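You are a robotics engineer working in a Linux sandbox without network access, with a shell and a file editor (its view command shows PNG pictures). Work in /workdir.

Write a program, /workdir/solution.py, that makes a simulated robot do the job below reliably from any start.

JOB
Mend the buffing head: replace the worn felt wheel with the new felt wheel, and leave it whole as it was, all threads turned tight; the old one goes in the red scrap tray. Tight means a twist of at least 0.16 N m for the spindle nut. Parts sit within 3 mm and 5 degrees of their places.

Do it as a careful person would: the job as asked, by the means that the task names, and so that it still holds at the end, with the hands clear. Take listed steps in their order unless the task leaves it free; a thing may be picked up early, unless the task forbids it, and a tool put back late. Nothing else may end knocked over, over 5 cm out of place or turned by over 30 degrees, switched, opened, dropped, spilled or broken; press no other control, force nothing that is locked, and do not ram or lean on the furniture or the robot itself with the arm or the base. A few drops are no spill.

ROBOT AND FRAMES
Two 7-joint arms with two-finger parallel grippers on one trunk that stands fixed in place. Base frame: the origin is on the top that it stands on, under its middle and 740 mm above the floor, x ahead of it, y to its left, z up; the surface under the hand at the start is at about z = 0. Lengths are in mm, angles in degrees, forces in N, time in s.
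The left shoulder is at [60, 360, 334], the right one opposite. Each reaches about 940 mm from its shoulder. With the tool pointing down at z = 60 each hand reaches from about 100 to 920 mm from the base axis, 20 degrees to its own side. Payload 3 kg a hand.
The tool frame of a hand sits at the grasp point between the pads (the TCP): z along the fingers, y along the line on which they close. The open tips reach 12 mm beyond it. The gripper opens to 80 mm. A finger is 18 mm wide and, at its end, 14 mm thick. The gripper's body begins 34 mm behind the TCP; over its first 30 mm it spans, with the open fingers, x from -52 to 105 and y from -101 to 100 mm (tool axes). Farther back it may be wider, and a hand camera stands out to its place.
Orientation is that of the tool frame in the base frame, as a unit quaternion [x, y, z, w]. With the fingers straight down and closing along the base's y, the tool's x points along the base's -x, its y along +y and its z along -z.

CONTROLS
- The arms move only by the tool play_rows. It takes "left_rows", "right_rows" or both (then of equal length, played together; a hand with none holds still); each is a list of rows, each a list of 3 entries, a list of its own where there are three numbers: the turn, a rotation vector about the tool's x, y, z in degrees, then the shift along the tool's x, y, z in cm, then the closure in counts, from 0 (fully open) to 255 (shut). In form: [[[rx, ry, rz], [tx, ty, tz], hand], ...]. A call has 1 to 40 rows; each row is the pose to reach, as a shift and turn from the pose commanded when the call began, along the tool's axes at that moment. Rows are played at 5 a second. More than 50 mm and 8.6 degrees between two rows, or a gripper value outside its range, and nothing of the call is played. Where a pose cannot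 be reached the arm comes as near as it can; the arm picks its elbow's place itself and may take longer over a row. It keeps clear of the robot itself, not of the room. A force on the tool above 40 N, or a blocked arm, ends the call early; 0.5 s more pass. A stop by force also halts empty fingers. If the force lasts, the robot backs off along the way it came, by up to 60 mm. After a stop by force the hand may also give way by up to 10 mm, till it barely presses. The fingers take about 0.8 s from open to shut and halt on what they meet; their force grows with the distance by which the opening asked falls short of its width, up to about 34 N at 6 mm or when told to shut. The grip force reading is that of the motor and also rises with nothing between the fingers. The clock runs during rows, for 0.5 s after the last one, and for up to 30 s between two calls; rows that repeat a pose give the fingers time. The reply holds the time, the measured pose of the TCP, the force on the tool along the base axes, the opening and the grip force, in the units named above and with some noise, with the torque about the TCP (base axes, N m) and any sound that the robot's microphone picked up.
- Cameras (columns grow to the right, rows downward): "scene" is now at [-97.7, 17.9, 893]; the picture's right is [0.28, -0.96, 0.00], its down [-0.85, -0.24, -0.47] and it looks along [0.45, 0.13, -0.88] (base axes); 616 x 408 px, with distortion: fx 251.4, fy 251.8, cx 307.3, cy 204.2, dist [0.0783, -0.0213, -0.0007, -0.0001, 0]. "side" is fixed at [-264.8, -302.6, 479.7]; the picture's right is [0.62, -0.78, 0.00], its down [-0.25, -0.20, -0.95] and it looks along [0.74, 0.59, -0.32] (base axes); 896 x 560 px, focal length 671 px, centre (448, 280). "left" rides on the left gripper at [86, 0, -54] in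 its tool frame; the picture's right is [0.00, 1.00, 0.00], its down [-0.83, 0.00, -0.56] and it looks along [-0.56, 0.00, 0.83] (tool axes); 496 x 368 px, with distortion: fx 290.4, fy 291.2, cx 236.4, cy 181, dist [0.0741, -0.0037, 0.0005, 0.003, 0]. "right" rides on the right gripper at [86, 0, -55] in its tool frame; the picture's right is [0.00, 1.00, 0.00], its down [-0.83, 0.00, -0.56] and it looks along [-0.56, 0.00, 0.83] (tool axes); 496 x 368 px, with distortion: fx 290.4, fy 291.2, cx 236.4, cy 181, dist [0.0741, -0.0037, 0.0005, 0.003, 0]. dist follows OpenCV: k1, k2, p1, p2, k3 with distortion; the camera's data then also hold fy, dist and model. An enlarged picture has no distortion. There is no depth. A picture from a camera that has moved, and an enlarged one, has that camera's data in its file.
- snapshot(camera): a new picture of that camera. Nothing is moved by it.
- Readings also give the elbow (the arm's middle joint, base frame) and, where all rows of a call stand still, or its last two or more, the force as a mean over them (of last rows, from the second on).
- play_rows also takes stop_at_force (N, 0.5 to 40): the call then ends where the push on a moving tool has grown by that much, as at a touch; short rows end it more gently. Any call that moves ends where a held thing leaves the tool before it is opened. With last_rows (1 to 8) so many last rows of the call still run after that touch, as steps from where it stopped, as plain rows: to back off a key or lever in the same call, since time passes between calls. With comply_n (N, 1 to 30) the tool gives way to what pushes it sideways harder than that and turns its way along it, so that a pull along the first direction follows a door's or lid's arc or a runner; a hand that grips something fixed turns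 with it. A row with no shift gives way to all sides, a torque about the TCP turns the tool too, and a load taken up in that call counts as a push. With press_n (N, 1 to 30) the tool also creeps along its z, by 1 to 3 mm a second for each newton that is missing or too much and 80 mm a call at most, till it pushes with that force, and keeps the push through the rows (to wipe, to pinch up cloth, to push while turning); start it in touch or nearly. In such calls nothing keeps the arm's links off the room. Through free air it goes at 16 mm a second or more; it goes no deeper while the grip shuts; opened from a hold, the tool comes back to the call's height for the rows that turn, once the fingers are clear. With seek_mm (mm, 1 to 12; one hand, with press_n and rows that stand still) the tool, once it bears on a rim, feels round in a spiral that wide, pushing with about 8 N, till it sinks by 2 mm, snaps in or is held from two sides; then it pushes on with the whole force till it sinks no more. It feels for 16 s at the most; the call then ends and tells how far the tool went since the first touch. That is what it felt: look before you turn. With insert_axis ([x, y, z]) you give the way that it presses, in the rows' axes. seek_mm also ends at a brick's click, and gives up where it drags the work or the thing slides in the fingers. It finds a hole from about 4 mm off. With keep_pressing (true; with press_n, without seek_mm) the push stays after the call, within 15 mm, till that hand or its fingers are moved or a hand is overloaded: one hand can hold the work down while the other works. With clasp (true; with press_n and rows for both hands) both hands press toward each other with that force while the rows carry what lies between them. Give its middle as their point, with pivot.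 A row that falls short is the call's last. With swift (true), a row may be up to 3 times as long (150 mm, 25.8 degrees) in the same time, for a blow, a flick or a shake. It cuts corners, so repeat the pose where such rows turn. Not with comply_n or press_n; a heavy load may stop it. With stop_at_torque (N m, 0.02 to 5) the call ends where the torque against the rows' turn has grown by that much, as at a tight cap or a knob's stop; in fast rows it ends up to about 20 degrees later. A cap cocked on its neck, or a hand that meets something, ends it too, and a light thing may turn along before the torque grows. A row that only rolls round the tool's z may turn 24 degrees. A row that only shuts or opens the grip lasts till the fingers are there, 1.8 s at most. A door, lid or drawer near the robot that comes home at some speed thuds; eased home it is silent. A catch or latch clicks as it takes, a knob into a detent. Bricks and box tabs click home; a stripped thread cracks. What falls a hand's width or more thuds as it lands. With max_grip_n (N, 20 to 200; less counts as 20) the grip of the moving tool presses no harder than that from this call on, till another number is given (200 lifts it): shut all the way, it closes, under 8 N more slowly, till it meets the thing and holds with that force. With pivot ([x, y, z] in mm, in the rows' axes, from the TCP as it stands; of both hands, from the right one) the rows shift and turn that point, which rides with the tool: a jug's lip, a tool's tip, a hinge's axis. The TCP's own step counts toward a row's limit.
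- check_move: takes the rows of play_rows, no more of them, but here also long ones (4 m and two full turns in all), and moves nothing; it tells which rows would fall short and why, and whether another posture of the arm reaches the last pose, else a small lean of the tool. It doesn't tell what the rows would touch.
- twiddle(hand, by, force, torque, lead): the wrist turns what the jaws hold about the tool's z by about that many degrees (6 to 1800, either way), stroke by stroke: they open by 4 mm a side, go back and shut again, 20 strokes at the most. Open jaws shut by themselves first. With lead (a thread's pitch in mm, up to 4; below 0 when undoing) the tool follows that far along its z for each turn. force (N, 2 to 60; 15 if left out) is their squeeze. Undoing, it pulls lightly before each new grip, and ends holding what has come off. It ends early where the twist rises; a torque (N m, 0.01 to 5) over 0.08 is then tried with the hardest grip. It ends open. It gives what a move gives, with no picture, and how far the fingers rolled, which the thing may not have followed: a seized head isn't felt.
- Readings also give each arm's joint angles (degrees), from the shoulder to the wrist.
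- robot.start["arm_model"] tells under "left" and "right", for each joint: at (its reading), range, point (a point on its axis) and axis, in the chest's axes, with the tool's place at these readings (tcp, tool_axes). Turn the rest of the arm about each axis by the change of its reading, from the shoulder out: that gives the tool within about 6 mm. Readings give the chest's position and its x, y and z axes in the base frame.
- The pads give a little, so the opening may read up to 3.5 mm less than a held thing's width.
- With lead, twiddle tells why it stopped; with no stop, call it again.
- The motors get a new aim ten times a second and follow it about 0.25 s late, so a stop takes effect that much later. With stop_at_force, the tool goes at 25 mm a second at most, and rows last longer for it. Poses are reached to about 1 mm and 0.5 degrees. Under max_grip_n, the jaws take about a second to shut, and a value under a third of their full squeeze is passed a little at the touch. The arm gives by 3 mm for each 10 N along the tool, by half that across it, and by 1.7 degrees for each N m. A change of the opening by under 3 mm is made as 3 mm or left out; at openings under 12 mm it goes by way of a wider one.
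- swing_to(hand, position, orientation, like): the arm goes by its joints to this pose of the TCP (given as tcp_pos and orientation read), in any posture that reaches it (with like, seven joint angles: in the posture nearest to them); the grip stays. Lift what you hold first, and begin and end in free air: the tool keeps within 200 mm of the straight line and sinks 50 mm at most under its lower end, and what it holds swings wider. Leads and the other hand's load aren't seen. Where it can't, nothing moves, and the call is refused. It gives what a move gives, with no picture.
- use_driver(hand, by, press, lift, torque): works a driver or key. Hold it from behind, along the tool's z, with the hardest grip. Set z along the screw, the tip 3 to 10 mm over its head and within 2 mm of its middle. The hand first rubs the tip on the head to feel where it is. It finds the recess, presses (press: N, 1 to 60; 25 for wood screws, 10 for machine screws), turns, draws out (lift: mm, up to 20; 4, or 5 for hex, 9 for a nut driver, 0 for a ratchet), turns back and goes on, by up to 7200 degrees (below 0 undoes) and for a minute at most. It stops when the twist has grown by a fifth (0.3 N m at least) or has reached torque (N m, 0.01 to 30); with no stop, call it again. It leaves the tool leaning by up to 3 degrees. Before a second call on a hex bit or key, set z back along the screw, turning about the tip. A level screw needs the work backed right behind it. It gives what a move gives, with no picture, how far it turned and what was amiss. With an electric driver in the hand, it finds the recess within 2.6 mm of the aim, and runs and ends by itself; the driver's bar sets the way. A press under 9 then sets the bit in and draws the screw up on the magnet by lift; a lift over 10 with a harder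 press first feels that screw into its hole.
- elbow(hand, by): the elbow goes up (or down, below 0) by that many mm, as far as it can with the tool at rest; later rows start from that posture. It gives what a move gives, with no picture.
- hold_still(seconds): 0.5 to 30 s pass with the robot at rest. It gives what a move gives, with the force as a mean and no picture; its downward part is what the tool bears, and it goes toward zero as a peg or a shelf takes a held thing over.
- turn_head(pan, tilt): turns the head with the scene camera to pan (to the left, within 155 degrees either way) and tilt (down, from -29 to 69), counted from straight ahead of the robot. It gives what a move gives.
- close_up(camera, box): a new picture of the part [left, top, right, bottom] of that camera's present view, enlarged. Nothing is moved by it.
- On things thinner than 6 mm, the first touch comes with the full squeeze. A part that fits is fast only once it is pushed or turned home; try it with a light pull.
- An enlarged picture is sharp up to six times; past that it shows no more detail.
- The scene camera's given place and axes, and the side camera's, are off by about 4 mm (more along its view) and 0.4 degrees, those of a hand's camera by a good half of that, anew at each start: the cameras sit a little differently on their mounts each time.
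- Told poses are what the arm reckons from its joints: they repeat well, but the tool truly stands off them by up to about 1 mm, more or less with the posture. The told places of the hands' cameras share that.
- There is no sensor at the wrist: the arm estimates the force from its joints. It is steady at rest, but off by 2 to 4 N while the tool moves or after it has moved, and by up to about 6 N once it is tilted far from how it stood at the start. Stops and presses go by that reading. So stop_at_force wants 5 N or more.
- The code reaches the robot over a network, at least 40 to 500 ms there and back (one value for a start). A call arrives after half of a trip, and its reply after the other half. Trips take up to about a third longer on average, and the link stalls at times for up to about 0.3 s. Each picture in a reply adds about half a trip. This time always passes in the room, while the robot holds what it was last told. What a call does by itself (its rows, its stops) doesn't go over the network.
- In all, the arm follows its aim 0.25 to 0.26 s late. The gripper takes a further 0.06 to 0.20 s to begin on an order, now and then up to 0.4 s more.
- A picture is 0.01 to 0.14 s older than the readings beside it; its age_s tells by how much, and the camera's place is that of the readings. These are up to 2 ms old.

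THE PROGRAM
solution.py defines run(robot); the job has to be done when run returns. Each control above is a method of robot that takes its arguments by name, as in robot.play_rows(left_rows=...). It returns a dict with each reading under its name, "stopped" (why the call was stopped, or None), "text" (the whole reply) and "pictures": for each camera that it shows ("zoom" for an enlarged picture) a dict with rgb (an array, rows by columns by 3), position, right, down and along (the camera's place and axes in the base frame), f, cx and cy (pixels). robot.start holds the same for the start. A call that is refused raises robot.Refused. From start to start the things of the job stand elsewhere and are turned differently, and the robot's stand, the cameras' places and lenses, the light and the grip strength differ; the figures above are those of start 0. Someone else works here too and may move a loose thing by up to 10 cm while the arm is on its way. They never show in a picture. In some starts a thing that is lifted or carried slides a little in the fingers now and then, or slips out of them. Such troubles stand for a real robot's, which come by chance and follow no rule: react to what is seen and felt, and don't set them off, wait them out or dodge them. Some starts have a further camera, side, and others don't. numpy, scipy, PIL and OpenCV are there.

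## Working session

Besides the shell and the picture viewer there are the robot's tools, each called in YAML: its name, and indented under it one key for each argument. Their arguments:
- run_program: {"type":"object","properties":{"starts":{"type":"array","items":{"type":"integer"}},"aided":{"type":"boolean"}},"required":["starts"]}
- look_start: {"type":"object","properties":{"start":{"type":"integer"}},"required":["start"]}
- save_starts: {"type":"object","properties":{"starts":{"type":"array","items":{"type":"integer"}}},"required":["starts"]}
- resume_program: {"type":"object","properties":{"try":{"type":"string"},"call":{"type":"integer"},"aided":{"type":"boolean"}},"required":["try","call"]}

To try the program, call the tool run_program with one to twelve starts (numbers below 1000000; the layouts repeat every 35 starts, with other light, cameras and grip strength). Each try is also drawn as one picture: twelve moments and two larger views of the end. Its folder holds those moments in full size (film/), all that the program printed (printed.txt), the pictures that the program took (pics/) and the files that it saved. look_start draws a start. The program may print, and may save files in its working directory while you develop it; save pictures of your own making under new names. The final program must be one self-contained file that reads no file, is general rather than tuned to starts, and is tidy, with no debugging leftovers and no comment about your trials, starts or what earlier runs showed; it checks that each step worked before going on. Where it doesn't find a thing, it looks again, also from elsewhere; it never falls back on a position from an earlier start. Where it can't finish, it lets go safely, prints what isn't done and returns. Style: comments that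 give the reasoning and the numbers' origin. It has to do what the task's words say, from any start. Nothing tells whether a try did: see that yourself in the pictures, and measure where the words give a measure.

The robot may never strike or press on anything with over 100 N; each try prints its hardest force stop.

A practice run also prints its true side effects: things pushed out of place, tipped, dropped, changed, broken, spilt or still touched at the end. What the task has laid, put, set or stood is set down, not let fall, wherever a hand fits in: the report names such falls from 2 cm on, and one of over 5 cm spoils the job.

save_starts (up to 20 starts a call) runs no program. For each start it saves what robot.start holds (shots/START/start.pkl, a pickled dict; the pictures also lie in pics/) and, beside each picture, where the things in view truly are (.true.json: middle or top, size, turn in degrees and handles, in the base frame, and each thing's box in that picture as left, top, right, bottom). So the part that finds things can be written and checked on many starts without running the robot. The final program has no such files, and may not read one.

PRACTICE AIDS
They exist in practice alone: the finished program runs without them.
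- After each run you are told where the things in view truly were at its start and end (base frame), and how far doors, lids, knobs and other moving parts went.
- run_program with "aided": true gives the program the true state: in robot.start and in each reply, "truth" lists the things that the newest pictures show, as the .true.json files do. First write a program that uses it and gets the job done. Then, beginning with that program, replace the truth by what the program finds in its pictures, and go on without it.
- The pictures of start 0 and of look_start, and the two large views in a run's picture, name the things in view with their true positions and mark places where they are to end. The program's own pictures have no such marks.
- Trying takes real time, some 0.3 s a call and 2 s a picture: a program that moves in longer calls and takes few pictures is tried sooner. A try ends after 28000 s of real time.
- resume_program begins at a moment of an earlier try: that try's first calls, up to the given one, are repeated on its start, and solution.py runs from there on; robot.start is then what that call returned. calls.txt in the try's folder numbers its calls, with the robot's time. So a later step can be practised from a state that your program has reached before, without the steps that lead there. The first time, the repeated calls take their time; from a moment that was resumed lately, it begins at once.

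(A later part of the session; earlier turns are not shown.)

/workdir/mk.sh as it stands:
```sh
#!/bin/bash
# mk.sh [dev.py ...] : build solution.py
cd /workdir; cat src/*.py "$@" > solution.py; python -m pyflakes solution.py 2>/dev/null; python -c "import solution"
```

```bash
cd /workdir && cat src/b_see.py src/c_bench.py
```

```text
# -------------------------------------------------------------------- pictures

# Colour classes as ranges of log(red/green), log(blue/green) and log brightness.
# The first two count from neutral grey and the third from the green bench mat,
# which serves as the reference card in every picture.
COLOURS = {
    "mat":    ((-1.5, -0.33), (-0.75, -0.10), (-1.6, 0.9)),
    "red":    ((0.38, 3.0), (-0.33, 0.40), (-1.5, 1.5)),
    "blue":   ((-0.36, -0.08), (-0.04, 0.35), (-0.8, 1.5)),
    "black":  ((-0.17, 0.14), (-0.16, 0.17), (-2.0, 0.55)),
    "steel":  ((-0.20, 0.17), (-0.20, 0.20), (0.15, 3.0)),
    "yellow": ((-0.05, 0.55), (-3.0, -0.70), (-0.7, 1.8)),
    "brass":  ((-0.03, 0.45), (-0.95, -0.28), (-0.5, 2.2)),
    "brown":  ((0.03, 0.45), (-0.50, -0.05), (-1.5, 0.55)),
    "cream":  ((-0.12, 0.17), (-0.28, 0.12), (0.60, 3.0)),
}
GROUND = ["mat", "red"]
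GREY_FROM_MAT = np.array([0.60, 0.33, 0.0])
PLAIN_MAT = np.array([-0.60, -0.38, 4.0])  # the mat under white light

CELL = 2.0  # the bench map's grid, which covers what the two hands can reach
CORNER = np.array([-60.0, -420.0])
GRID = CORNER + CELL * np.moveaxis(np.mgrid[:420, :590], 0, -1)


class View:
    """One picture and its camera. 'error' is the camera's true minus told place."""

    def __init__(self, picture, error=0.0):
        self.rgb = picture["rgb"].astype(np.float32)
        self.eye = np.asarray(picture["position"]) + error
        self.axes = np.array([picture[key] for key in ("right", "down", "along")])
        self.focal = np.array([picture["f"], picture.get("fy", picture["f"])])
        self.centre = np.array([picture["cx"], picture["cy"]])
        self.dist = picture.get("dist")
        self.clear = np.ones(self.rgb.shape[:2], np.float32)  # 0 where the view is blocked

        red, green, blue = cv2.split(cv2.GaussianBlur(self.rgb, (0, 0), 0.8) + 3)
        tone = np.log(np.dstack([red / green, blue / green, (red + green + blue) / 3]))
        mat = (tone[..., 0] < -0.3) & (tone[..., 1] < -0.12)
        mat_tone = np.median(tone[mat], 0) if mat.mean() > 0.02 else PLAIN_MAT
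        self.tone = tone - mat_tone - GREY_FROM_MAT

    def pixels(self, points):
        local = (points - self.eye) @ self.axes.T
        # Points far outside the view are held there: the lens formula would fold them back.
        x, y = (np.clip(local[..., i] / np.maximum(local[..., 2], 1), -1.5, 1.5) for i in (0, 1))
        if self.dist is not None:
            k1, k2, p1, p2, k3 = self.dist
            r2 = x * x + y * y
            gain = 1 + r2 * (k1 + r2 * (k2 + r2 * k3))
            x, y = (x * gain + 2 * p1 * x * y + p2 * (r2 + 2 * x * x),
                    y * gain + 2 * p2 * x * y + p1 * (r2 + 2 * y * y))
        return (np.stack([x, y], -1) * self.focal + self.centre).astype(np.float32)

    def sample(self, image, points):
        """The image's values at a 2-D array of points; 0 outside the picture."""
        return cv2.remap(image, self.pixels(points), None, cv2.INTER_LINEAR)

    def pixel_size(self, point):
        return np.linalg.norm(point - self.eye) / self.focal[0]

    def from_above(self, image, z):
        """The image redrawn on the bench grid, for things at height z."""
        return self.sample(image, np.dstack([GRID, np.full(GRID.shape[:2], z)]))

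    def mask(self, colours):
        """1 where the picture has one of these colours."""
        masks = [cv2.inRange(self.tone, *np.array(COLOURS[name]).T) for name in colours]
        return np.any(masks, 0).astype(np.float32)

    def silhouette(self, solids):
        """1 where any of these convex solids, given by their corners, shows."""
        image = np.zeros_like(self.clear)
        for corners in solids:
            hull = cv2.convexHull(np.rint(self.pixels(corners)).astype(np.int32))
            cv2.fillConvexPoly(image, hull, 1)
        return cv2.dilate(image, np.ones((7, 7)))

    def share(self, colours, z, inner, outer):
        """For each grid cell, the share of a level ring round it that has these colours.

        What can't be seen counts as a third, so that it neither proves nor refutes.
        """
        reach = int(outer / CELL) + 1
        radius = CELL * np.hypot(*np.mgrid[-reach:reach + 1, -reach:reach + 1])
        ring = ((radius >= inner) & (radius <= outer)).astype(np.float32)
        evidence = self.from_above((self.mask(colours) - 1 / 3) * self.clear, z)
        return np.clip(cv2.filter2D(evidence, -1, ring / ring.sum()) + 1 / 3, 0, 1)

    def share_at(self, colours, points):
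        """For each row of points, the share with these colours. A quarter may be out of sight."""
        seen = self.sample(self.clear, points)
        return ((self.sample(self.mask(colours), points) * seen).sum(1)
                / np.maximum(seen.sum(1), 0.75 * seen.shape[1]))


def cell_of(points):
    """Grid indices of points, as a pair of arrays."""
    index = np.rint((np.asarray(points)[..., :2] - CORNER) / CELL).astype(int)
    return tuple(np.moveaxis(np.clip(index, 0, np.array(GRID.shape[:2]) - 1), -1, 0))


def distance_map(point):
    return np.linalg.norm(GRID - point[:2], axis=-1)


def peak(score):
    """The middle of a score map's highest patch, and the score there."""
    best = np.unravel_index(score.argmax(), score.shape)
    patch = (score >= 0.95 * score[best]) & (distance_map(GRID[best]) < 12)
    return GRID[patch].mean(0), score[best]


def find_head(view):
    """Where the spindle stands, and a score: a black nut over a yellow mop over a blue housing.

    The leaflet pictures all three, but only the real head has mat round it.
    """
    return peak(view.share(["black"], TIP, 6, 13) * view.share(["yellow"], FLANGE.seat, 22, 28)
                * view.share(["blue"], HOUSING[1] - 10, 36, 52) * view.share(["mat"], 0, 95, 115))


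def face_share(view, part, bases):
    """0 to 1 for each place: the part's colour shows on its top face, from hole to rim."""
    inset = max(2.5, 1.5 * view.pixel_size(bases[0]))
    return np.min([view.share_at([part.colour], bases[:, None] + circle(radius, part.height))
                   for radius in (8.5, part.radius - inset)], 0)


def likeness(view, part, bases):
    """0 to 1 for each place: the part's face shows, with mat or tray all round it."""
    out, blur = circle(1), max(3, 2.5 * view.pixel_size(bases[0]))
    # Its outline is the lower edge on the side that faces the camera, else the upper one.
    far = (view.eye - bases) @ out.T < 0
    around = bases[:, None] + (part.radius + blur) * out + far[..., None] * part.height * UP
    return face_share(view, part, bases) * view.share_at(GROUND, around)


def find_part(view, part, allowed):
    """The likeliest place for a part lying flat on the allowed cells, and its likeness."""
    score = (allowed * view.share([part.colour], part.height, 7.5, part.radius - 1.5)
             * (1 - view.share([part.colour], part.height, part.radius + 3, part.radius + 9)))
    found = []
    for _ in range(6):
        xy, _ = peak(score)
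        score[distance_map(xy) < 20] = 0
        bases = at_height(xy, 0) + block(range(-4, 5), range(-4, 5), (0,))
        match = likeness(view, part, bases)
        found.append((bases[match >= 0.97 * match.max()].mean(0)[:2], match.max()))
    return max(found, key=lambda each: each[1])


def find_tray(view):
    """The tray's middle and turn, from the largest red patch if it has the tray's size."""
    red = view.from_above(view.mask(["red"]) * view.clear, TRAY_RIM - 4) > 0.5
    red = cv2.morphologyEx(red.astype(np.uint8), cv2.MORPH_CLOSE, np.ones((3, 3)))
    count, labels, stats, _ = cv2.connectedComponentsWithStats(red)
    if count < 2:
        return None
    cells = GRID[labels == 1 + stats[1:, cv2.CC_STAT_AREA].argmax()]
    xy, size, turn = cv2.minAreaRect(cells.astype(np.float32))
    if size[0] < size[1]:
        size, turn = size[::-1], turn + 90
    return np.array(xy), turn, np.abs(size - TRAY_SIZE).max() < 14


def best_fit(score, spans, steps):
    """Maximise score(candidates, coarse): over a grid, then finely from its best points and 0."""
    grid = np.array(list(itertools.product(
        *[np.arange(-span, span + step / 2, step) for span, step in zip(spans, steps)])))
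    coarse = np.concatenate([score(grid[i:i + 2000], True) for i in range(0, len(grid), 2000)])
    simplex = np.vstack([np.zeros(len(steps)), 0.5 * np.diag(steps)])
    found = min((minimize(lambda x: -score(x[None], False)[0], first, method="Nelder-Mead",
                          options={"initial_simplex": first + simplex, "xatol": 0.03, "fatol": 2e-4})
                 for first in [0 * grid[0], *grid[np.argsort(-coarse)[:5]]]), key=lambda fit: fit.fun)
    return found.x, -found.fun


def visible_edges(part, eye):
    """Points on a part's circular edges that show from 'eye', and their outward directions.

    Both are counted from the middle of its top face.
    """
    out = circle(1, count=48)
    side, above = out @ eye, eye[2]
    bore_end = part.bore * out - (part.height - part.bore_chamfer) * UP
    sight = eye - bore_end
    at_mouth = bore_end + sight * (part.height - 2 * part.bore_chamfer) / sight[:, 2:]
    edges = (  # radius, depth under the top face, where it shows
        (part.radius - part.chamfer, 0, side < np.inf),
        (part.radius, part.chamfer, side + 0.8 * above > part.radius),
        (part.radius, part.height - part.chamfer, side > part.radius + 4),
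        (part.bore + part.bore_chamfer, 0, side < np.inf),
        (part.bore, part.bore_chamfer, side < 0.8 * above),
        (part.bore, part.height - part.bore_chamfer, np.hypot(*at_mouth.T[:2]) < part.bore - 0.5))
    return (np.vstack([radius * out[shows] - depth * UP for radius, depth, shows in edges]),
            np.vstack([out[shows] for _, _, shows in edges]))


def fit_rings(view, part, top, shifts, spans, pitch_axis=UP, pitch_span=0.0):
    """Fit a part's circular edges to the picture.

    The middle of its top face is sought from 'top', along the unit vectors 'shifts'
    as far as 'spans', and its pitch about 'pitch_axis' within 'pitch_span'.
    Returns that middle, the pitch and the mean contrast across the edges.
    """
    points, normals = visible_edges(part, view.eye - top)
    # Edges are felt for this far to each side, in mm: at least a good part of a pixel.
    pixel = view.pixel_size(top)
    gaps = {True: max(0.8, 1.5 * pixel), False: max(0.22, 0.8 * pixel)}
    # Logarithms let edges on the black nut count as much as those on bright steel.
    logs = {coarse: np.log(8 + cv2.GaussianBlur(view.rgb, (0, 0), 0.6 * gap / pixel))
            for coarse, gap in gaps.items()}
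    count = len(shifts)

    def score(x, coarse):
        middle = top + x[:, :count] @ np.array(shifts)
        pitch = x[:, count:].sum(1, keepdims=True)
        turn = Rotation.from_rotvec(pitch * pitch_axis, degrees=True).as_matrix()
        inside, outside = (middle[:, None] + (points + gap * normals) @ turn.transpose(0, 2, 1)
                           for gap in (-gaps[coarse], gaps[coarse]))
        step = view.sample(logs[coarse], outside) - view.sample(logs[coarse], inside)
        seen = view.sample(view.clear, outside) * view.sample(view.clear, inside)
        # The root keeps a few strong stray edges from outvoting many faint true ones.
        contrast = np.linalg.norm(step, axis=-1) ** 0.5
        return (contrast * seen).sum(1) / np.maximum(seen.sum(1), len(points) / 2)

    steps = [1.0] * count
    if pitch_span:
        spans, steps = [*spans, pitch_span], steps + [3.0]
    x, contrast = best_fit(score, spans, steps)
    return top + x[:count] @ np.array(shifts), x[count:].sum(), contrast


# Edges of a fully open finger's dark pad in the tool frame: two ends and the
# direction toward the brighter side. The other finger is its mirror image.
PAD_EDGES = (((9, 41, 9.87), (9, 47.5, 9.87), (0, 0, 1)),
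             ((9, 49.55, -4), (9, 49.55, 8), (0, 1, 0)),
             ((7, 49.15, -4.57), (-7, 49.15, -4.57), (0, 1, 0)),
             ((-9, 41, -4.92), (-9, 47, -4.92), (0, 0, -1)))


def camera_error(picture, tcp, axes):
    """How far a hand camera sits off its told place, in tool axes.

    It can be several mm, more than the parts' chamfers forgive. The open fingers
    are a target of known shape at the very distance where precision counts.
    """
    view = View(picture)
    points = np.vstack([np.linspace(a, b, 10) for a, b, _ in PAD_EDGES])
    normals = np.repeat([normal for _, _, normal in PAD_EDGES], 10, axis=0)
    points, normals = (np.vstack([each, each * [1, -1, 1]]) for each in (points, normals))
    greys = {coarse: cv2.GaussianBlur(view.rgb.mean(2), (0, 0), blur)
             for coarse, blur in ((True, 2.0), (False, 0.7))}

    def score(errors, coarse):
        bright, dark = (
            view.sample(greys[coarse], tcp + (points + gap * normals - errors[:, None]) @ axes.T)
            for gap in np.array([1, -1]) * (1.0 if coarse else 0.35))
        return (np.sign(bright - dark) * np.abs(bright - dark) ** 0.5).mean(1)

    return best_fit(score, [8, 8, 8], [1.0, 1.0, 1.0])[0]


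# --------------------------------------------------------------- the bench map

class Bench:
    """What is known to stand where, and which of the bench is bare mat."""

    def __init__(self):
        self.free = np.zeros(GRID.shape[:2], bool)
        self.head = None   # xy of the spindle
        self.tray = None   # xy and turn of the scrap tray
        self.loose = {}    # parts lying about: the middle of the underside, if known

    def placed(self):
        return [(part, base) for part, base in self.loose.items() if base is not None]

    def tray_corners(self):
        xy, turn = self.tray
        return cv2.boxPoints((tuple(xy), tuple(TRAY_SIZE), turn))

    def in_tray(self, point):
        return self.tray is not None and cv2.pointPolygonTest(
            self.tray_corners(), tuple(map(float, point[:2])), True) > 10

    def update(self, view):
        """Take in a new picture. Loose things may have been moved since the last one."""
        self.update_tray(view)
        for part in self.loose:
            self.update_part(view, part)

        solids = [cylinder(base, part.radius, part.height) for part, base in self.placed()]
        if self.head is not None:
            solids += [cylinder(at_height(self.head, 0), *shape) for shape in (HOUSING, STACK)]
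        if self.tray is not None:
            solids.append(np.array([at_height(corner, z) for corner in self.tray_corners()
                                    for z in (0, TRAY_RIM)]))
        # Bench that is hidden by a known thing keeps what earlier pictures told of it.
        in_sight = view.from_above(view.clear * (1 - view.silhouette(solids)), 0) > 0.99
        mat = view.from_above(view.mask(["mat"]) * view.clear, 0) > 0.5
        self.free = mat | (self.free & ~in_sight)

    def update_tray(self, view):
        seen = find_tray(view)
        if seen is not None and seen[2]:
            self.tray = seen[:2]

    def update_part(self, view, part):
        old = self.loose[part]
        xy, match = find_part(view, part, 1 if self.head is None else distance_map(self.head) > HOUSING[0])
        # Corners of other things match by up to two thirds; where it lay before, less will do.
        if match > (0.6 if old is not None and np.linalg.norm(xy - old[:2]) < 10 else 0.75):
            self.loose[part] = at_height(xy, TRAY_FLOOR if self.in_tray(xy) else 0)
        elif old is not None and view.share(GROUND, 0, 0, part.radius)[cell_of(old)] > 0.7:
            self.loose[part] = None

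    def heights(self, without):
        """Height of what stands on each cell, leaving out one part or the STACK."""
        known = np.zeros(self.free.shape, np.float32)
        explained = self.free.copy()
        rounds = [(part, base, part.radius, base[2] + part.height) for part, base in self.placed()]
        if self.head is not None:
            rounds += [(shape, self.head, *shape) for shape in (FOOT, HOUSING, STACK)]
        for thing, xy, radius, top in rounds:
            distance = distance_map(xy)
            explained |= distance < radius + 8
            if thing is not without:
                known[distance < radius] = np.maximum(known[distance < radius], top)
        if self.tray is not None:
            outline = np.column_stack(cell_of(self.tray_corners())[::-1]).astype(np.int32)
            rim = cv2.polylines(np.zeros_like(known), [outline], True, TRAY_RIM, 2)
            known = np.maximum(known, rim)
            explained |= cv2.dilate(cv2.fillConvexPoly(rim, outline, 1), np.ones((9, 9))) > 0

        # Anything else is taken to rise like the leaflet, the tallest thing about:
        # at 70 degrees from its outline, up to 270.
        unknown = cv2.morphologyEx((~explained).astype(np.uint8), cv2.MORPH_OPEN, np.ones((3, 3)))
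        depth = CELL * cv2.distanceTransform(unknown, cv2.DIST_L2, 3)
        return np.maximum(known, unknown * np.minimum(20 + 2.75 * depth, 270))

    def room(self, without=None):
        """A function that gives the least level distance from sets of points to things."""
        heights = self.heights(without)
        levels = np.arange(0, 300, 10)  # a point passes over what ends 4 under its level
        gaps = CELL * np.array([
            cv2.distanceTransform((heights <= max(level - 4, 0)).astype(np.uint8), cv2.DIST_L2, 3)
            for level in levels]).clip(0, 500)

        def least(points):
            level = np.clip(points[..., 2] // 10, 0, len(levels) - 1).astype(int)
            return gaps[(level, *cell_of(points))].min(-1)
        return least
```

```bash
cd /workdir && cat src/d_arm.py dev.py
```

```text
# -------------------------------------------------------------------- the arms

class Retry(Exception):
    """A step went wrong in a way that a fresh attempt can mend."""


class Joints:
    """One arm's kinematics, to tell beforehand which hand poses come easily."""

    def __init__(self, start, side):
        model = start["arm_model"][side]
        chest, origin = np.array(start["chest axes"]), np.array(start["chest position"])
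        self.at, self.limits = np.array(model["at"]), np.array(model["range"])
        self.points = np.array(model["point"]) @ chest + origin
        self.axes = np.array(model["axis"]) @ chest
        self.tcp = np.array(model["tcp"]) @ chest + origin
        self.tool = (np.array(model["tool_axes"]) @ chest).T
        self.shoulder = self.points[0]
        self.first_sense, self.last_sense = np.sign(self.axes[[0, 6], 2])

    def bearing(self, points):
        """Direction from the shoulder. With the last joint at 0 the hand's yaw equals it."""
        away = np.asarray(points) - self.shoulder
        return np.degrees(np.arctan2(away[..., 1], away[..., 0]))

    def yaw_at(self, points, last_joint):
        """The rough yaw for an angle of the last joint, not wrapped to one turn."""
        return self.bearing(points) + self.last_sense * last_joint

    def forward(self, angles):
        turn, shift = np.eye(3)[None], np.zeros((len(angles), 3))
        points, axes = [], []
        for point, axis, angle in zip(self.points, self.axes, (angles - self.at).T):
            points.append(turn @ point + shift)
            turn = turn @ Rotation.from_rotvec(np.outer(angle, axis), degrees=True).as_matrix()
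            axes.append(turn @ axis)
            shift = points[-1] - turn @ point
        return turn @ self.tcp + shift, turn @ self.tool, np.stack(points, 1), np.stack(axes, 1)

    def solve(self, tcps, yaws, lean):
        """For many poses: degrees left to the nearest joint limit (or minus the mm it falls short),
        and points along the forearm and wrist. The elbow is kept upright (joint 3 at 0)."""
        bearing, goal = self.bearing(tcps), attitude(yaws, lean)
        angles = np.tile([0.0, 15, 0, 130, 0, 40, 0], (len(tcps), 1))  # a reach to the bench
        angles[:, 0], angles[:, 6] = self.first_sense * bearing, self.last_sense * (yaws - bearing)
        for _ in range(25):  # damped least squares; 300 mm weigh as much as a radian
            tcp, tool, points, axes = self.forward(angles)
            miss = np.hstack([(tcps - tcp) / 300,
                              Rotation.from_matrix(goal @ tool.transpose(0, 2, 1)).as_rotvec()])
            slope = np.dstack([np.cross(axes, tcp[:, None] - points) / 300, axes])
            slope[:, 2] = 0
            step = slope @ np.linalg.solve(slope.transpose(0, 2, 1) @ slope + 1e-3 * np.eye(6),
                                           miss[..., None])
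            angles = np.clip(angles + np.degrees(step[..., 0]).clip(-20, 20), *self.limits.T)
        margin = np.minimum(angles - self.limits[:, 0], self.limits[:, 1] - angles).min(1)
        forearm = np.linspace(points[:, 3], points[:, 5], 6, axis=1)[:, 3:]
        return margin - 300 * np.linalg.norm(miss, axis=1), np.hstack([forearm, points[:, 6:]])


class Arm:
    """One arm with its hand and camera. A pose is the TCP, a yaw and a lean."""

    def __init__(self, robot, side):
        self.robot, self.side = robot, side
        self.joints = Joints(robot.start, side)
        self.closure = 0
        self.load = None  # the part in the jaws
        # Idle, it waits ahead of its shoulder and outward, about where it starts.
        shoulder = self.joints.shoulder
        self.rest = np.array([shoulder[0] + 330, shoulder[1] + np.sign(shoulder[1]) * 130, 400])
        self.read(robot.start)
        picture = robot.start["pictures"][side]
        self.camera_error = camera_error(picture, self.tcp, self.axes)
        # The part of the picture that shows a held part: 100 px are 37 mm there.
        u, v = View(picture).pixels(self.tcp).astype(int).tolist()
        self.jaws_box = [u - 110, v - 105, u + 110, picture["rgb"].shape[0]]

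    def read(self, reply):
        side = self.side
        self.tcp = np.array(reply[side + "_tcp_pos"])
        self.axes = Rotation.from_quat(reply[side + "_orientation"]).as_matrix()
        self.force = np.array(reply[side + "_force"])
        self.opening = reply[side + "_gripper_width"]
        self.angles = np.array(reply[side + "_joint angles"])
        self.lean = np.degrees(np.arctan2(self.axes[2, 0], -self.axes[2, 2]))
        # Yaw is counted on through whole turns, so that a move never winds the wrist
        # the short way round into its stop.
        yaw = np.degrees(np.arctan2(-self.axes[0, 1], self.axes[1, 1]))
        self.yaw = yaw + 360 * round((self.joints.yaw_at(self.tcp, self.angles[6]) - yaw) / 360)
        return reply

    def holds(self, part):
        """The pads give, so a held part reads up to 3.5 under its width."""
        return -4.5 < self.opening - 2 * part.radius < 1.5

    def play(self, rows, **stops):
        reply = self.read(self.robot.play_rows(**{self.side + "_rows": rows}, **stops))
        if self.load and not self.holds(self.load):
            raise Retry("it has left the jaws")
        return reply

    def row(self, tcp, axes):
        """A pose as a row. Reckoned from the measured pose, it takes out the last move's error."""
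        return [Rotation.from_matrix(self.axes.T @ axes).as_rotvec(degrees=True).tolist(),
                (self.axes.T @ (tcp - self.tcp) / 10).tolist(), self.closure]

    def move(self, tcp, yaw=None, lean=None, step=40.0, guard=None):
        """Go straight to a pose in rows of 'step' mm; True if it was reached.

        With a guard (N) the move is slow and ends at a touch.
        """
        start = np.array([self.yaw, self.lean])
        turn = np.array([self.yaw if yaw is None else yaw, self.lean if lean is None else lean]) - start
        shift = tcp - self.tcp
        roll = Rotation.from_matrix(attitude(*start).T @ self.axes).as_rotvec()
        count = int(max(np.linalg.norm(shift) / step,
                        (np.linalg.norm(turn) + np.degrees(np.linalg.norm(roll))) / 7)) + 1
        poses = [(self.tcp + done * shift,
                  attitude(*(start + done * turn)) @ Rotation.from_rotvec((1 - done) * roll).as_matrix())
                 for done in np.arange(1, count + 1) / count]
        for first in range(0, count, 40):  # a call takes 40 rows
            batch = poses[first:first + 40]
            reply = self.play([self.row(*pose) for pose in batch],
                              **({"stop_at_force": guard} if guard else {}))
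            if (reply["stopped"] or np.linalg.norm(batch[-1][0] - self.tcp) > 5
                    or np.linalg.norm(batch[-1][1] - self.axes) > 0.06):  # 2.4 degrees
                return False
        return True

    def reaches(self, route):
        """Whether the arm can follow these poses without meeting a limit or the robot itself."""
        rows, last = [], np.array([*self.tcp, self.yaw, self.lean])
        for tcp, yaw, lean in route:
            poses = np.linspace(last, [*tcp, yaw, lean], 7)[1:]
            rows += [self.row(pose[:3], attitude(*pose[3:])) for pose in poses]
            last = poses[-1]
        for before, row in zip(rows, rows[1:]):  # a long row's turn has to be counted on past 180
            turn = np.array(row[0])
            if np.linalg.norm(turn - before[0]) > 180:
                row[0] = (turn * (1 - 360 / np.linalg.norm(turn))).tolist()
        return "fall short" not in self.robot.check_move(**{self.side + "_rows": rows})["text"]

    def raise_elbow(self):
        """Long turns of the wrist swing the elbow out, where the plans don't expect it."""
        if abs(np.sin(np.radians(self.angles[1:3])).prod()) > 0.25:  # some 80 mm off upright
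            self.read(self.robot.elbow(hand=self.side, by=400))

    def set_jaws(self, opening):
        self.closure = round(255 * (1 - min(opening, 80) / 80))
        self.load = None
        self.play([[[0, 0, 0], [0, 0, 0], self.closure]] * 2)

    def grip(self, part):
        self.set_jaws(0)
        if not self.holds(part):
            raise Retry(f"the jaws shut to {self.opening:.0f} mm, which isn't its width")
        self.load = part

    def release(self, part):
        self.set_jaws(2 * part.radius + 14)

    def twiddle(self, **turn):
        """Turn the nut. The jaws end open, or shut on it if it has come off."""
        reply = self.read(self.robot.twiddle(hand=self.side, force=30, **turn))
        self.closure = 255 if self.holds(NUT) else round(255 * (1 - self.opening / 80))
        return reply

    def view(self, picture):
        view = View(picture, self.axes @ self.camera_error)
        view.clear -= view.silhouette(
            [self.tcp + finger @ self.axes.T for finger in finger_outlines(self.opening)])
        return view

    def snapshot(self):
        view = self.view(self.robot.snapshot(camera=self.side)["pictures"][self.side])
        if self.load:
            below = self.tcp - (self.load.height + 6) * UP
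            view.clear *= 1 - view.silhouette([cylinder(below, self.load.radius + 4, self.load.height + 10)])
        return view

    def jaws_close_up(self):
        return self.view(self.robot.close_up(camera=self.side, box=self.jaws_box)["pictures"]["zoom"])


# ===== development logging (not part of the final program) =====
import functools, time as _t
def _r(x):
    if isinstance(x, np.ndarray): return np.round(x,1).tolist() if x.size<8 else '[..]'
    if isinstance(x, (float,np.floating)): return round(float(x),2)
    if isinstance(x, Part): return x.name.split()[0] if 'wheel' in x.name else x.name.split()[-1]
    if isinstance(x, (tuple,list)): return [_r(y) for y in x]
    if isinstance(x, dict): return {k:_r(v) for k,v in x.items() if k in ('stopped','fingers rolled','strokes','t')}
    if isinstance(x, View): return 'V'
    return x
_st={'n':0,'t':0,'truth':None,'pic':None}
class _Robot:
    def __init__(s,r): s._r=r; s.start=r.start; s.Refused=r.Refused
    def __getattr__(s,k):
        f=getattr(s._r,k)
        def g(**kw):
            rep=f(**kw); _st['n']+=1; _st['t']=rep.get('t',_st['t'])
            if rep.get('pictures'):
                _st['truth']=rep.get('truth'); _st['pic']=_st['n']
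            if rep.get('stopped'): print('      #%d STOP %s'%(_st['n'],rep['stopped'][:150]))
            for l in rep['text'].split('\n'):
                if l!='every row is in reach' and any(w in l for w in('sound','heard','reach','short')) and not l.startswith('stopped'): print('      #%d TEXT %s'%(_st['n'],l[:200]))
            return rep
        return g
def _tr(name):
    for x in _st['truth'] or []:
        if x['name']==name: return (x.get('centre'),x.get('tilt'))
    return ''
def _wrap(cls,name,post=None,pre=False):
    f=getattr(cls,name)
    @functools.wraps(f)
    def g(s,*a,**k):
        if pre: print('#%d t=%.0f %s %s'%(_st['n'],_st['t'],name,_r(a)))
        r=f(s,*a,**k)
        if post: print('   #%d %s'%(_st['n'],post(s,r,a,k)))
        return r
    setattr(cls,name,g)
_wrap(Arm,'move',lambda s,r,a,k:'  %s move %s -> err %s yaw %.1f lean %.1f F %s w %.1f %s %s'%(s.side[0],_r(a[0]),_r(s.tcp-a[0]),s.yaw,s.lean,_r(s.force),s.opening,'' if r else 'SHORT',np.round(s.angles).astype(int).tolist() if 'step' not in k else ''))
_wrap(Job,'choose',lambda s,r,a,k:'choose %s -> %s'%(_r(a[:3]),_r(r)))
_wrap(Arm,'grip',lambda s,r,a,k:'grip w %.1f F %s tcp %s'%(s.opening,_r(s.force),_r(s.tcp)))
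_wrap(Arm,'twiddle',lambda s,r,a,k:'twiddle %s %s tcp %s w %.1f J %s'%(k,_r(r),_r(s.tcp),s.opening,np.round(s.angles).astype(int).tolist()))
_wrap(Job,'look',lambda s,r,a,k:'look: tray %s %s'%(_r(s.bench.tray),{_r(p):_r(b) for p,b in s.bench.loose.items()}))
for _n in('take_off','put_on','put_in_tray','park','pick','scrap','thread','tighten','unscrew','free_hand','look_from','slide'): _wrap(Job,_n,pre=True)
_fit=fit_rings
def fit_rings(view,part,top,shifts,*a):
    r=_fit(view,part,top,shifts,*a)
    print('   #%d FIT %s dof%d from %s -> %s pitch %.1f contrast %.2f shows %s | truth %s'%(_st['n'],_r(part),len(shifts),_r(top),_r(r[0]),r[1],r[2],Job.shows(None,view,part,r[0]),_tr(part.name)))
    return r
_run=run
def run(robot):
    _run(_Robot(robot))
    print('END t=%.0f calls=%d'%(_st['t'],_st['n']))
```

```bash
cd /workdir && cat src/e_job.py
```

```text
# --------------------------------------------------------------------- the job

TRAVEL = 215.0    # TCP height at which a held part passes 20 over the spindle's tip
OVER_ALL = 300.0  # and at which the fingers pass over the leaflet
TRAY_LEAN = 28.0  # at 38 the plug box behind the palm would land on the tray's rim
HEAD_SCORE = 0.09  # clutter scores up to 0.05, the head from 0.14
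ATTEMPTS = 6      # for each step
# Where a hand goes to look down on the bench, the two main places first.
LOOKOUTS = (("left", (400, 330)), ("right", (330, -40)), ("left", (330, 120)),
            ("left", (400, 520)), ("right", (400, -200)), ("right", (280, 160)))
X_AND_Y = np.eye(3)[:2]
WRIST = np.vstack([circle(58, 0, 8), circle(42, -42, 8), [[0, 0, -60]]])  # a joint's housing


def grip_point(part, base, yaw, lean):
    """The TCP for a grip on a part whose underside has its middle at 'base'.

    The fingers' lowest corner stays 2 above what the part lies on. A leaning hand
    stands 2 back, which puts the middle of its pads on the part's diameter.
    """
    tilt = np.radians(lean)
    return base + (12 * np.cos(tilt) + 9 * np.sin(tilt) + 2) * UP + 2 * lean / LEAN * heading(yaw)


def hand_points(tcps, yaws, leans, opening):
    """Points on the hand's outside, for many poses."""
    outline = np.vstack([HAND_BODY, *finger_outlines(min(opening, 80))])
    return tcps[:, None] + outline @ attitude(yaws, leans).transpose(0, 2, 1)


class Job:
    def __init__(self, robot):
        self.robot = robot
        self.arms = {side: Arm(robot, side) for side in ("left", "right")}
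        self.arm = self.arms["left"]  # the one at work; the other stands aside
        self.bench = Bench()
        # An arm's told pose is off by up to 1 with its posture. So each keeps one yaw
        # at the spindle, and its own measure of where the spindle stands.
        self.spindle_yaw, self.axis = {}, {}

    # ---- getting about

    def use(self, side):
        for other in self.arms.values():
            if other.side != side:
                self.stand_aside(other)
        self.arm = self.arms[side]

    def stand_aside(self, arm):
        if np.linalg.norm(arm.tcp - arm.rest) > 20:
            self.travel(arm.rest, 0, 0, arm)

    def route(self, tcp, yaw, lean, arm):
        """Poses that rise as far as the things on the way ask, cross, and come down to a pose."""
        room, along = self.bench.room(), np.linspace(0, 1, 25)
        for level in (TRAVEL, 255, OVER_ALL):
            ends = [at_height(end, max(end[2], level)) for end in (arm.tcp, tcp)]
            path = hand_points(np.linspace(*ends, len(along)), arm.yaw + along * (yaw - arm.yaw),
                               arm.lean + along * (lean - arm.lean), 80)
            if room(path).min() > 15:
                break
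        return ([(ends[0], arm.yaw, arm.lean)] * bool(ends[0][2] > arm.tcp[2] + 3)
                + [(ends[1], yaw, lean)] + [(tcp, yaw, lean)] * bool(ends[1][2] > tcp[2]))

    def travel(self, tcp, yaw, lean, arm=None):
        arm = arm or self.arm
        for pose in self.route(tcp, yaw, lean, arm):
            if arm.tcp[2] > TRAVEL - 15:
                arm.raise_elbow()
            if not arm.move(*pose):
                raise Retry("the hand didn't get where it was sent")

    def rise(self):
        self.arm.move(at_height(self.arm.tcp, max(self.arm.tcp[2], TRAVEL)), step=25)

    def rate(self, side, lean, part, bases, without):
        """For a grip at each of these places: yaws, and their merits (-inf where it won't do).

        Room round the hand and travel left in the joints count alike, up to 25 of each.
        """
        joints, room = self.arms[side].joints, self.bench.room(without)
        rolls = np.arange(joints.limits[6, 0] + 29, joints.limits[6, 1] - 20, 15)
        yaws = joints.yaw_at(bases[:, None], rolls)
        tcps = grip_point(part, bases[:, None], yaws, lean).reshape(-1, 3)
        gap = room(hand_points(tcps, yaws.ravel(), lean, 2 * part.radius + 20))
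        merit = np.full(len(tcps), -np.inf)
        roomy = gap > 7
        if roomy.any():
            low, turns = tcps[roomy], yaws.ravel()[roomy]
            margin, wrists = joints.solve(low, turns, lean)
            high = np.column_stack([low[:, :2], np.full(len(low), TRAVEL)])
            margin = np.minimum(margin, joints.solve(high, turns, lean)[0])
            gap = np.minimum(gap[roomy], room((wrists[:, :, None] + WRIST).reshape(len(low), -1, 3)))
            # The real arm gains about 15 mm over this model by swinging its elbow.
            merit[roomy] = np.where((margin > -15) & (gap > 7),
                                    np.minimum(gap, 25) + np.minimum(margin, 25), -np.inf)
        # Two arms need about 240 between a hand and the other one's shoulder or hand.
        other = next(arm for arm in self.arms.values() if arm.side != side)
        apart = np.min([np.linalg.norm(bases[:, :2] - point[:2], axis=1)
                        for point in (other.joints.shoulder, other.rest)], 0)
        return yaws, merit.reshape(yaws.shape) - 0.03 * np.abs(rolls) + np.minimum(apart - 260, 0)[:, None]

    def choose(self, side, lean, part, bases, without, worth=0.0):
        """The best of these places and its yaw for a grip, as the robot confirms; else None."""
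        yaws, merit = self.rate(side, lean, part, bases, without)
        merit += np.reshape(worth, (-1, 1))
        for _ in range(12):
            best = np.unravel_index(merit.argmax(), merit.shape)
            if merit[best] == -np.inf:
                break
            self.use(side)
            base, yaw = bases[best[0]], yaws[best]
            tcp = grip_point(part, base, yaw, lean)
            route = self.route(at_height(tcp, TRAVEL), yaw, lean, self.arm)
            if self.arm.reaches(route + [(tcp, yaw, lean), route[-1]]):
                return base, yaw
            merit[np.linalg.norm(bases - base, axis=1) < 50] -= 5  # its neighbours may fail alike
            merit[best] = -np.inf
        return None

    # ---- looking

    def look(self):
        view = self.arm.snapshot()
        self.bench.update(view)
        return view

    def look_from(self, side, xy):
        self.use(side)
        self.travel(at_height(xy, 330), 0, 35)
        return self.look()

    def survey(self, part):
        """Find the head, the tray and a loose part, and map the free bench."""
        self.bench.loose[part] = None
        scene = View(self.robot.start["pictures"]["scene"])
        xy, score = find_head(scene)
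        self.bench.head = xy if score > HEAD_SCORE else None
        self.bench.update(scene)
        best = HEAD_SCORE
        for count, lookout in enumerate(LOOKOUTS, 1):
            xy, score = find_head(self.look_from(*lookout))
            if score > best:
                self.bench.head, best = xy, score
            missing = [name for name, place in (("head", self.bench.head), ("tray", self.bench.tray),
                                                (part.name, self.bench.loose[part])) if place is None]
            if count >= 2 and not missing:
                return
        raise Stuck("not found: " + ", ".join(missing))

    def find(self, part):
        """Where a loose part lies. If that isn't known, look for it from one place after another."""
        for lookout in sorted(LOOKOUTS, key=lambda each: np.linalg.norm(self.arm.tcp[:2] - each[1])):
            if self.bench.loose.setdefault(part) is None:
                self.look_from(*lookout)
        if self.bench.loose[part] is None:
            raise Retry("it is nowhere to be seen")
        return self.bench.loose[part]

    def shows(self, view, part, top):
        """Whether its top face shows there. The spindle may hide a third of it."""
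        return face_share(view, part, (top - part.height * UP)[None])[0] > 0.4

    def pose_in_jaws(self, part):
        """The middle of the held part's top face, and its pitch about the closing line."""
        arm = self.arm
        top = arm.tcp - grip_point(part, -part.height * UP, arm.yaw, arm.lean)
        closing = arm.axes[:, 1]
        top, pitch, _ = fit_rings(arm.jaws_close_up(), part, top, [heading(arm.yaw), UP, closing],
                                  [7, 8, 0], closing, 18)
        return top, pitch

    # ---- on the bench

    def pick(self, part, base, yaw, lean):
        """Take a part from the bench. It is looked at again from above and from close by."""
        arm = self.arm
        arm.set_jaws(2 * part.radius + 20)
        self.travel(at_height(base, TRAVEL), yaw, lean)
        self.look()
        seen = self.bench.loose[part]
        if seen is None or np.linalg.norm(seen - base) > 10:
            return  # it has been moved, so the grip is planned anew
        arm.move(grip_point(part, seen, yaw, lean) + 40 * UP, yaw, lean, step=30)
        view = arm.snapshot()
        top, _, _ = fit_rings(view, part, seen + part.height * UP, X_AND_Y, [7, 7])
        if not self.shows(view, part, top):
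            self.rise()
            self.look()
            return
        tcp = grip_point(part, top - part.height * UP, yaw, lean)
        if not (arm.move(tcp + 20 * UP, yaw, lean, step=10, guard=10)
                and arm.move(tcp, yaw, lean, step=5, guard=10)):
            raise Retry("the fingers met something on the way down")
        arm.grip(part)
        del self.bench.loose[part]
        self.bench.free |= distance_map(top) < part.radius + 10
        self.rise()

    def fetch(self, part, side, lean):
        """Get a loose part into this hand. If it lies awkwardly, another grip moves it first."""
        for _ in range(ATTEMPTS):
            base = self.find(part)
            for grip in dict.fromkeys([(side, lean), *itertools.product(self.arms, (0, 20, LEAN))]):
                plan = self.choose(*grip, part, base[None], part)
                if plan:
                    self.pick(part, *plan, grip[1])
                    break
            else:  # the map may be out of date there
                self.look_from("left" if base[1] > 100 else "right", base[:2] + [35, 0])
            if self.arm.load:
                if grip == (side, lean):
                    return
                self.park(part, side, lean)
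        raise Stuck("no hand gets at it")

    def set_down(self, part, base, lean):
        """Lower the held part till it touches, and only then let go."""
        arm, yaw = self.arm, self.arm.yaw
        tcp = grip_point(part, base, yaw, lean)
        arm.move(tcp + 45 * UP, yaw, lean, step=30)
        arm.move(tcp - 5 * UP, step=5, guard=6)
        if arm.tcp[2] > tcp[2] + 17:  # more than a slide or a tilt in the jaws can explain
            raise Retry("something is in the way under it")
        arm.release(part)
        self.bench.loose[part] = base
        self.rise()
        self.look()

    def park(self, part, next_side, next_lean):
        """Set the held part on free bench where the given grip can take it up again."""
        arm = self.arm
        lean = arm.lean
        for _ in range(ATTEMPTS):
            spots = np.insert(GRID[::12, ::12].reshape(-1, 2), 2, 0, axis=1)
            space = self.bench.room()(spots[:, None]) - part.radius
            # Away from the other parts, which need room for a leaning hand, yet a short carry.
            apart = np.min([np.linalg.norm(spots - base, axis=1) for _, base in self.bench.placed()]
                           + [np.full(len(spots), 130)], 0)
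            worth = 0.5 * apart + 0.5 * np.minimum(space, 45) - 0.08 * np.linalg.norm(
                spots[:, :2] - self.bench.head, axis=1)
            order = [i for i in np.argsort(-worth)
                     if space[i] > 18 and not self.bench.in_tray(spots[i])][:150]
            spots, worth = spots[order], worth[order]
            if order and (next_side != arm.side or abs(next_lean - lean) > 5):
                worth += 2 * self.rate(next_side, next_lean, part, spots, None)[1].max(1)
            plan = order and self.choose(arm.side, lean, part, spots, None, worth)
            if not plan:
                break
            spot, yaw = plan
            self.travel(at_height(spot, TRAVEL), yaw, lean)
            self.look()
            room = self.bench.room()
            hand = hand_points(grip_point(part, spot, yaw, lean)[None], [yaw], lean, 2 * part.radius + 14)
            if room(spot[None]) > part.radius + 8 and room(hand)[0] > 4:
                return self.set_down(part, spot, lean)
        raise Stuck("there is no free place to put it")

    def tray_spots(self):
        """Places for a wheel on the tray's floor, and their worth: the middle is best."""
        xy, turn = self.bench.tray
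        offsets = block(np.linspace(-20, 20, 5), (-10, 0, 10), (0,))
        turned = Rotation.from_euler("z", turn, degrees=True).apply(offsets)
        return at_height(xy, TRAY_FLOOR) + turned, -0.15 * np.linalg.norm(offsets, axis=1)

    def scrap(self):
        """Set the held wheel into the tray. False if this hand can't reach in."""
        arm = self.arm
        lean = min(arm.lean, TRAY_LEAN)
        for _ in range(ATTEMPTS):
            spots, worth = self.tray_spots()
            plan = self.choose(arm.side, lean, WORN, spots + 3 * UP, None, worth)
            if not plan:
                return False
            spot, yaw = at_height(plan[0], TRAY_FLOOR), plan[1]
            # Stop 90 short, so that the wheel doesn't hide the tray from the camera.
            before = self.bench.tray[0]
            self.travel(at_height(spot + 90 * heading(yaw) * (lean > 10), TRAVEL), yaw, lean)
            self.look()
            if np.linalg.norm(self.bench.tray[0] - before) < 5:
                self.travel(at_height(spot, TRAVEL), yaw, lean)
                self.set_down(WORN, spot, lean)
                return True
        raise Stuck("the tray doesn't stay put")

    # ---- at the spindle

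    def over_spindle(self, part):
        side = part.side
        self.use(side)
        if side not in self.axis:
            lowest = WORN if part.lean else MOP
            plan = self.choose(side, part.lean, lowest, at_height(self.bench.head, lowest.seat)[None], STACK)
            if not plan:
                raise Stuck(f"the {side} hand has no room at the spindle")
            self.spindle_yaw[side] = plan[1]
        yaw = self.spindle_yaw[side]
        tcp = grip_point(part, at_height(self.axis.get(side, self.bench.head), 0), yaw, part.lean)
        self.travel(at_height(tcp, TRAVEL), yaw, part.lean)

    def seen_on_spindle(self, part):
        """The middle of the part's underside if it is uppermost on the spindle, else None."""
        self.over_spindle(part)
        self.arm.set_jaws(2 * part.radius + 20)
        view = self.arm.snapshot()
        if part.side not in self.axis:
            home = at_height(self.bench.head, part.seat + part.height)
            top, _, _ = fit_rings(view, part, home, X_AND_Y, [5, 5] if self.axis else [10, 10])
            if not self.shows(view, part, top):
                raise Retry("it isn't to be seen on the spindle")
            self.axis[part.side] = self.bench.head = top[:2]
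        else:
            midway = at_height(self.axis[part.side], (part.seat + TIP) / 2 + part.height)
            top, _, _ = fit_rings(view, part, midway, [UP], [(TIP - part.seat) / 2 + 2])
        return top - part.height * UP if self.shows(view, part, top) else None

    def reach_round(self, part, base):
        """Bring the open jaws down round a part on the spindle."""
        arm, yaw = self.arm, self.spindle_yaw[part.side]
        if base[2] < part.seat + part.slack:  # heights seen from above are rough; its seat is exact
            base = at_height(base, max(part.seat, base[2] if part is NUT else 0))
        tcp = grip_point(part, base, yaw, part.lean)
        for above in (20, 0):
            if not arm.move(tcp + above * UP, yaw, part.lean, step=5, guard=10):
                raise Retry("the fingers met something on the way down")

    def slide(self, z, slack):
        """Run the held part along the spindle to this TCP height; True if it got within 'slack'.

        Where it binds, the chamfers push it toward the axis: ease off and follow that push.
        """
        arm = self.arm
        goal = at_height(arm.tcp, z)
        sense, unloaded = np.sign(z - arm.tcp[2]), arm.force
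        for guard in (8, 9, 11, 13, 16):
            if arm.move(goal + sense * UP, step=5, guard=guard) or sense * (z - arm.tcp[2]) < slack:
                return True
            push = at_height(arm.force - unloaded, 0)
            goal = at_height(arm.tcp + push / max(np.linalg.norm(push), 3), z)
            arm.move(at_height(goal, arm.tcp[2] - 2 * sense), step=5)
        return False

    def unscrew(self, base):
        """Undo the nut till it is in the jaws. One call makes 2.5 of the 6 turns."""
        arm = self.arm
        for _ in range(ATTEMPTS):
            self.reach_round(NUT, base)
            arm.twiddle(by=-1800, lead=-PITCH)
            if arm.holds(NUT):
                arm.load = NUT
                return
            base = self.seen_on_spindle(NUT)
            if base is None:
                raise Retry("it is no longer on the spindle")
        raise Stuck("it doesn't come off")

    def tighten(self):
        """Run the nut down till the twist stops it on its seat.

        0.27 N m leaves room over the 0.16 asked for the reading's noise of 0.07.
        """
        arm, stopped = self.arm, False
        for _ in range(ATTEMPTS):
            reply = arm.twiddle(by=1800, lead=PITCH, torque=0.27)
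            arm.load = None
            stopped = "twist" in (reply["stopped"] or "")
            base = self.seen_on_spindle(NUT)
            if base is None:
                raise Retry("it is no longer on the spindle")
            if stopped and base[2] < NUT.seat + 1:
                return
            self.reach_round(NUT, base)
        raise Stuck("it doesn't run down to its seat")

    # ---- the steps. Each starts with empty hands and looks for itself where its part is.

    def take_off(self, part):
        if self.bench.loose.get(part) is None:
            base = self.seen_on_spindle(part)
            if base is not None:
                self.bench.loose.pop(part, None)
                if part is NUT:
                    self.unscrew(base)
                else:
                    self.reach_round(part, base)
                    self.arm.grip(part)
                if not self.slide(TRAVEL - 10, 3):
                    self.arm.release(part)
                    raise Retry("it sticks on the spindle")
                if part is not WORN:
                    self.park(part, part.side, part.lean)
                elif not self.scrap():
                    self.park(part, "right", 0)
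        self.find(part)

    def put_in_tray(self, part):
        """A tray close to the left shoulder may be in reach of the right hand only."""
        if not self.bench.in_tray(self.find(part)):
            spots, worth = self.tray_spots()
            grips = [("left", TRAY_LEAN), ("right", 0), ("right", TRAY_LEAN)]
            grip = next((grip for grip in grips
                         if self.choose(*grip, part, spots + 3 * UP, part, worth)), None)
            if grip is None:
                raise Stuck("no hand reaches into the tray")
            self.fetch(part, *grip)
            if not (self.scrap() and self.bench.in_tray(self.find(part))):
                raise Retry("it isn't seen in the tray")

    def check_tray(self, part):
        """Things may have been moved meanwhile, so only a fresh look counts."""
        self.bench.loose[part] = None
        self.put_in_tray(part)

    def put_on(self, part):
        base = None if self.bench.loose.get(part) is not None else self.seen_on_spindle(part)
        if base is None:
            self.fetch(part, part.side, part.lean)
            self.thread(part)
        else:
            self.bench.loose.pop(part, None)
            self.reach_round(part, base)
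            self.arm.grip(part)
            if part is not NUT:
                self.slide(self.arm.tcp[2] - base[2] + part.seat - 1, part.slack)
        if part is NUT:
            return self.tighten()
        self.arm.release(part)
        base = self.seen_on_spindle(part)
        if base is None or base[2] > part.seat + part.slack:
            raise Retry("it isn't seen on its seat")

    def thread(self, part):
        """Bring the held part over the spindle, as it truly sits in the jaws, and down."""
        arm, axis = self.arm, self.axis[part.side]
        # The nut only sinks as far as the thread's first turn, 7 under the tip.
        seat = TIP - 7 if part is NUT else part.seat
        for _ in range(2):
            self.over_spindle(part)
            yaw = self.spindle_yaw[part.side]
            top, pitch = self.pose_in_jaws(part)
            if abs(pitch) > 5:
                raise Retry("it has tipped in the jaws")
            lean = arm.lean - pitch * (abs(pitch) > 1.5)  # less than that is the fit's own error
            level = attitude(yaw, lean) @ arm.axes.T
            held = level @ (top - arm.tcp) - part.height * UP  # from the TCP to its underside
            for above in (9, 3):  # the joints have 0.7 of play, which stays put once they run one way
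                arm.move(at_height(axis, TIP + above) - held, yaw, lean, step=5)
            if self.slide(seat - held[2] - 1, part.slack):
                return
            arm.move(at_height(arm.tcp, TRAVEL), step=5, guard=20)
        raise Retry("it doesn't go down the spindle")

    def step(self, action, part):
        for _ in range(ATTEMPTS):
            try:
                return action(part)
            except Retry as trouble:
                print(f"{part.name}: {trouble}; trying again")
                self.free_hand(part)
        raise Stuck("too many attempts failed")

    def free_hand(self, part):
        """After a mishap: set down what is still held, and get the hand up and clear."""
        arm = self.arm
        for _ in range(ATTEMPTS):
            if arm.load and arm.holds(arm.load):
                with contextlib.suppress(Retry):
                    self.rise()
                    return self.park(arm.load, part.side, part.lean)
        if arm.load and arm.holds(arm.load):
            raise Stuck("it can't be set down")
        arm.set_jaws(2 * part.radius + 20)
        self.rise()
        self.bench.loose.setdefault(part)
        self.look()

    def withdraw(self):
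        """Leave both hands empty and clear. A part that is still held is lowered till it rests."""
        arm = self.arm
        try:
            if arm.load:
                part = arm.load
                arm.move(grip_point(part, at_height(arm.tcp, -5), arm.yaw, arm.lean), step=5, guard=6)
                arm.release(part)
            self.stand_aside(arm)
        except (Retry, self.robot.Refused) as trouble:
            print(f"The {arm.side} hand isn't clear: {trouble}")


def run(robot):
    job = Job(robot)
    steps = [("find", job.survey, NEW),
             *[("take off", job.take_off, part) for part in (NUT, FLANGE, MOP, COLLAR, WORN)],
             ("scrap", job.put_in_tray, WORN),
             *[("fit", job.put_on, part) for part in (NEW, COLLAR, MOP, FLANGE, NUT)],
             ("check on", job.check_tray, WORN)]
    try:
        while steps:
            job.step(*steps[0][1:])
            steps.pop(0)
        print("The new wheel is on, the nut is tight and the worn wheel lies in the tray.")
    except (Stuck, robot.Refused) as trouble:
        print(f"Stopped at the {steps[0][2].name}: {trouble}.")
        print("Not done: " + "; ".join(f"{verb} the {part.name}" for verb, _, part in steps) + ".")
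    job.withdraw()
```

```bash
cd /workdir && ./mk.sh dev.py && python -c "print([35*k+l for k,l in zip(range(3,15),(17,21,22,30,2,4,5,6,7,8,9,10))])"
```

```text
[122, 161, 197, 240, 247, 284, 320, 356, 392, 428, 464, 500]
```

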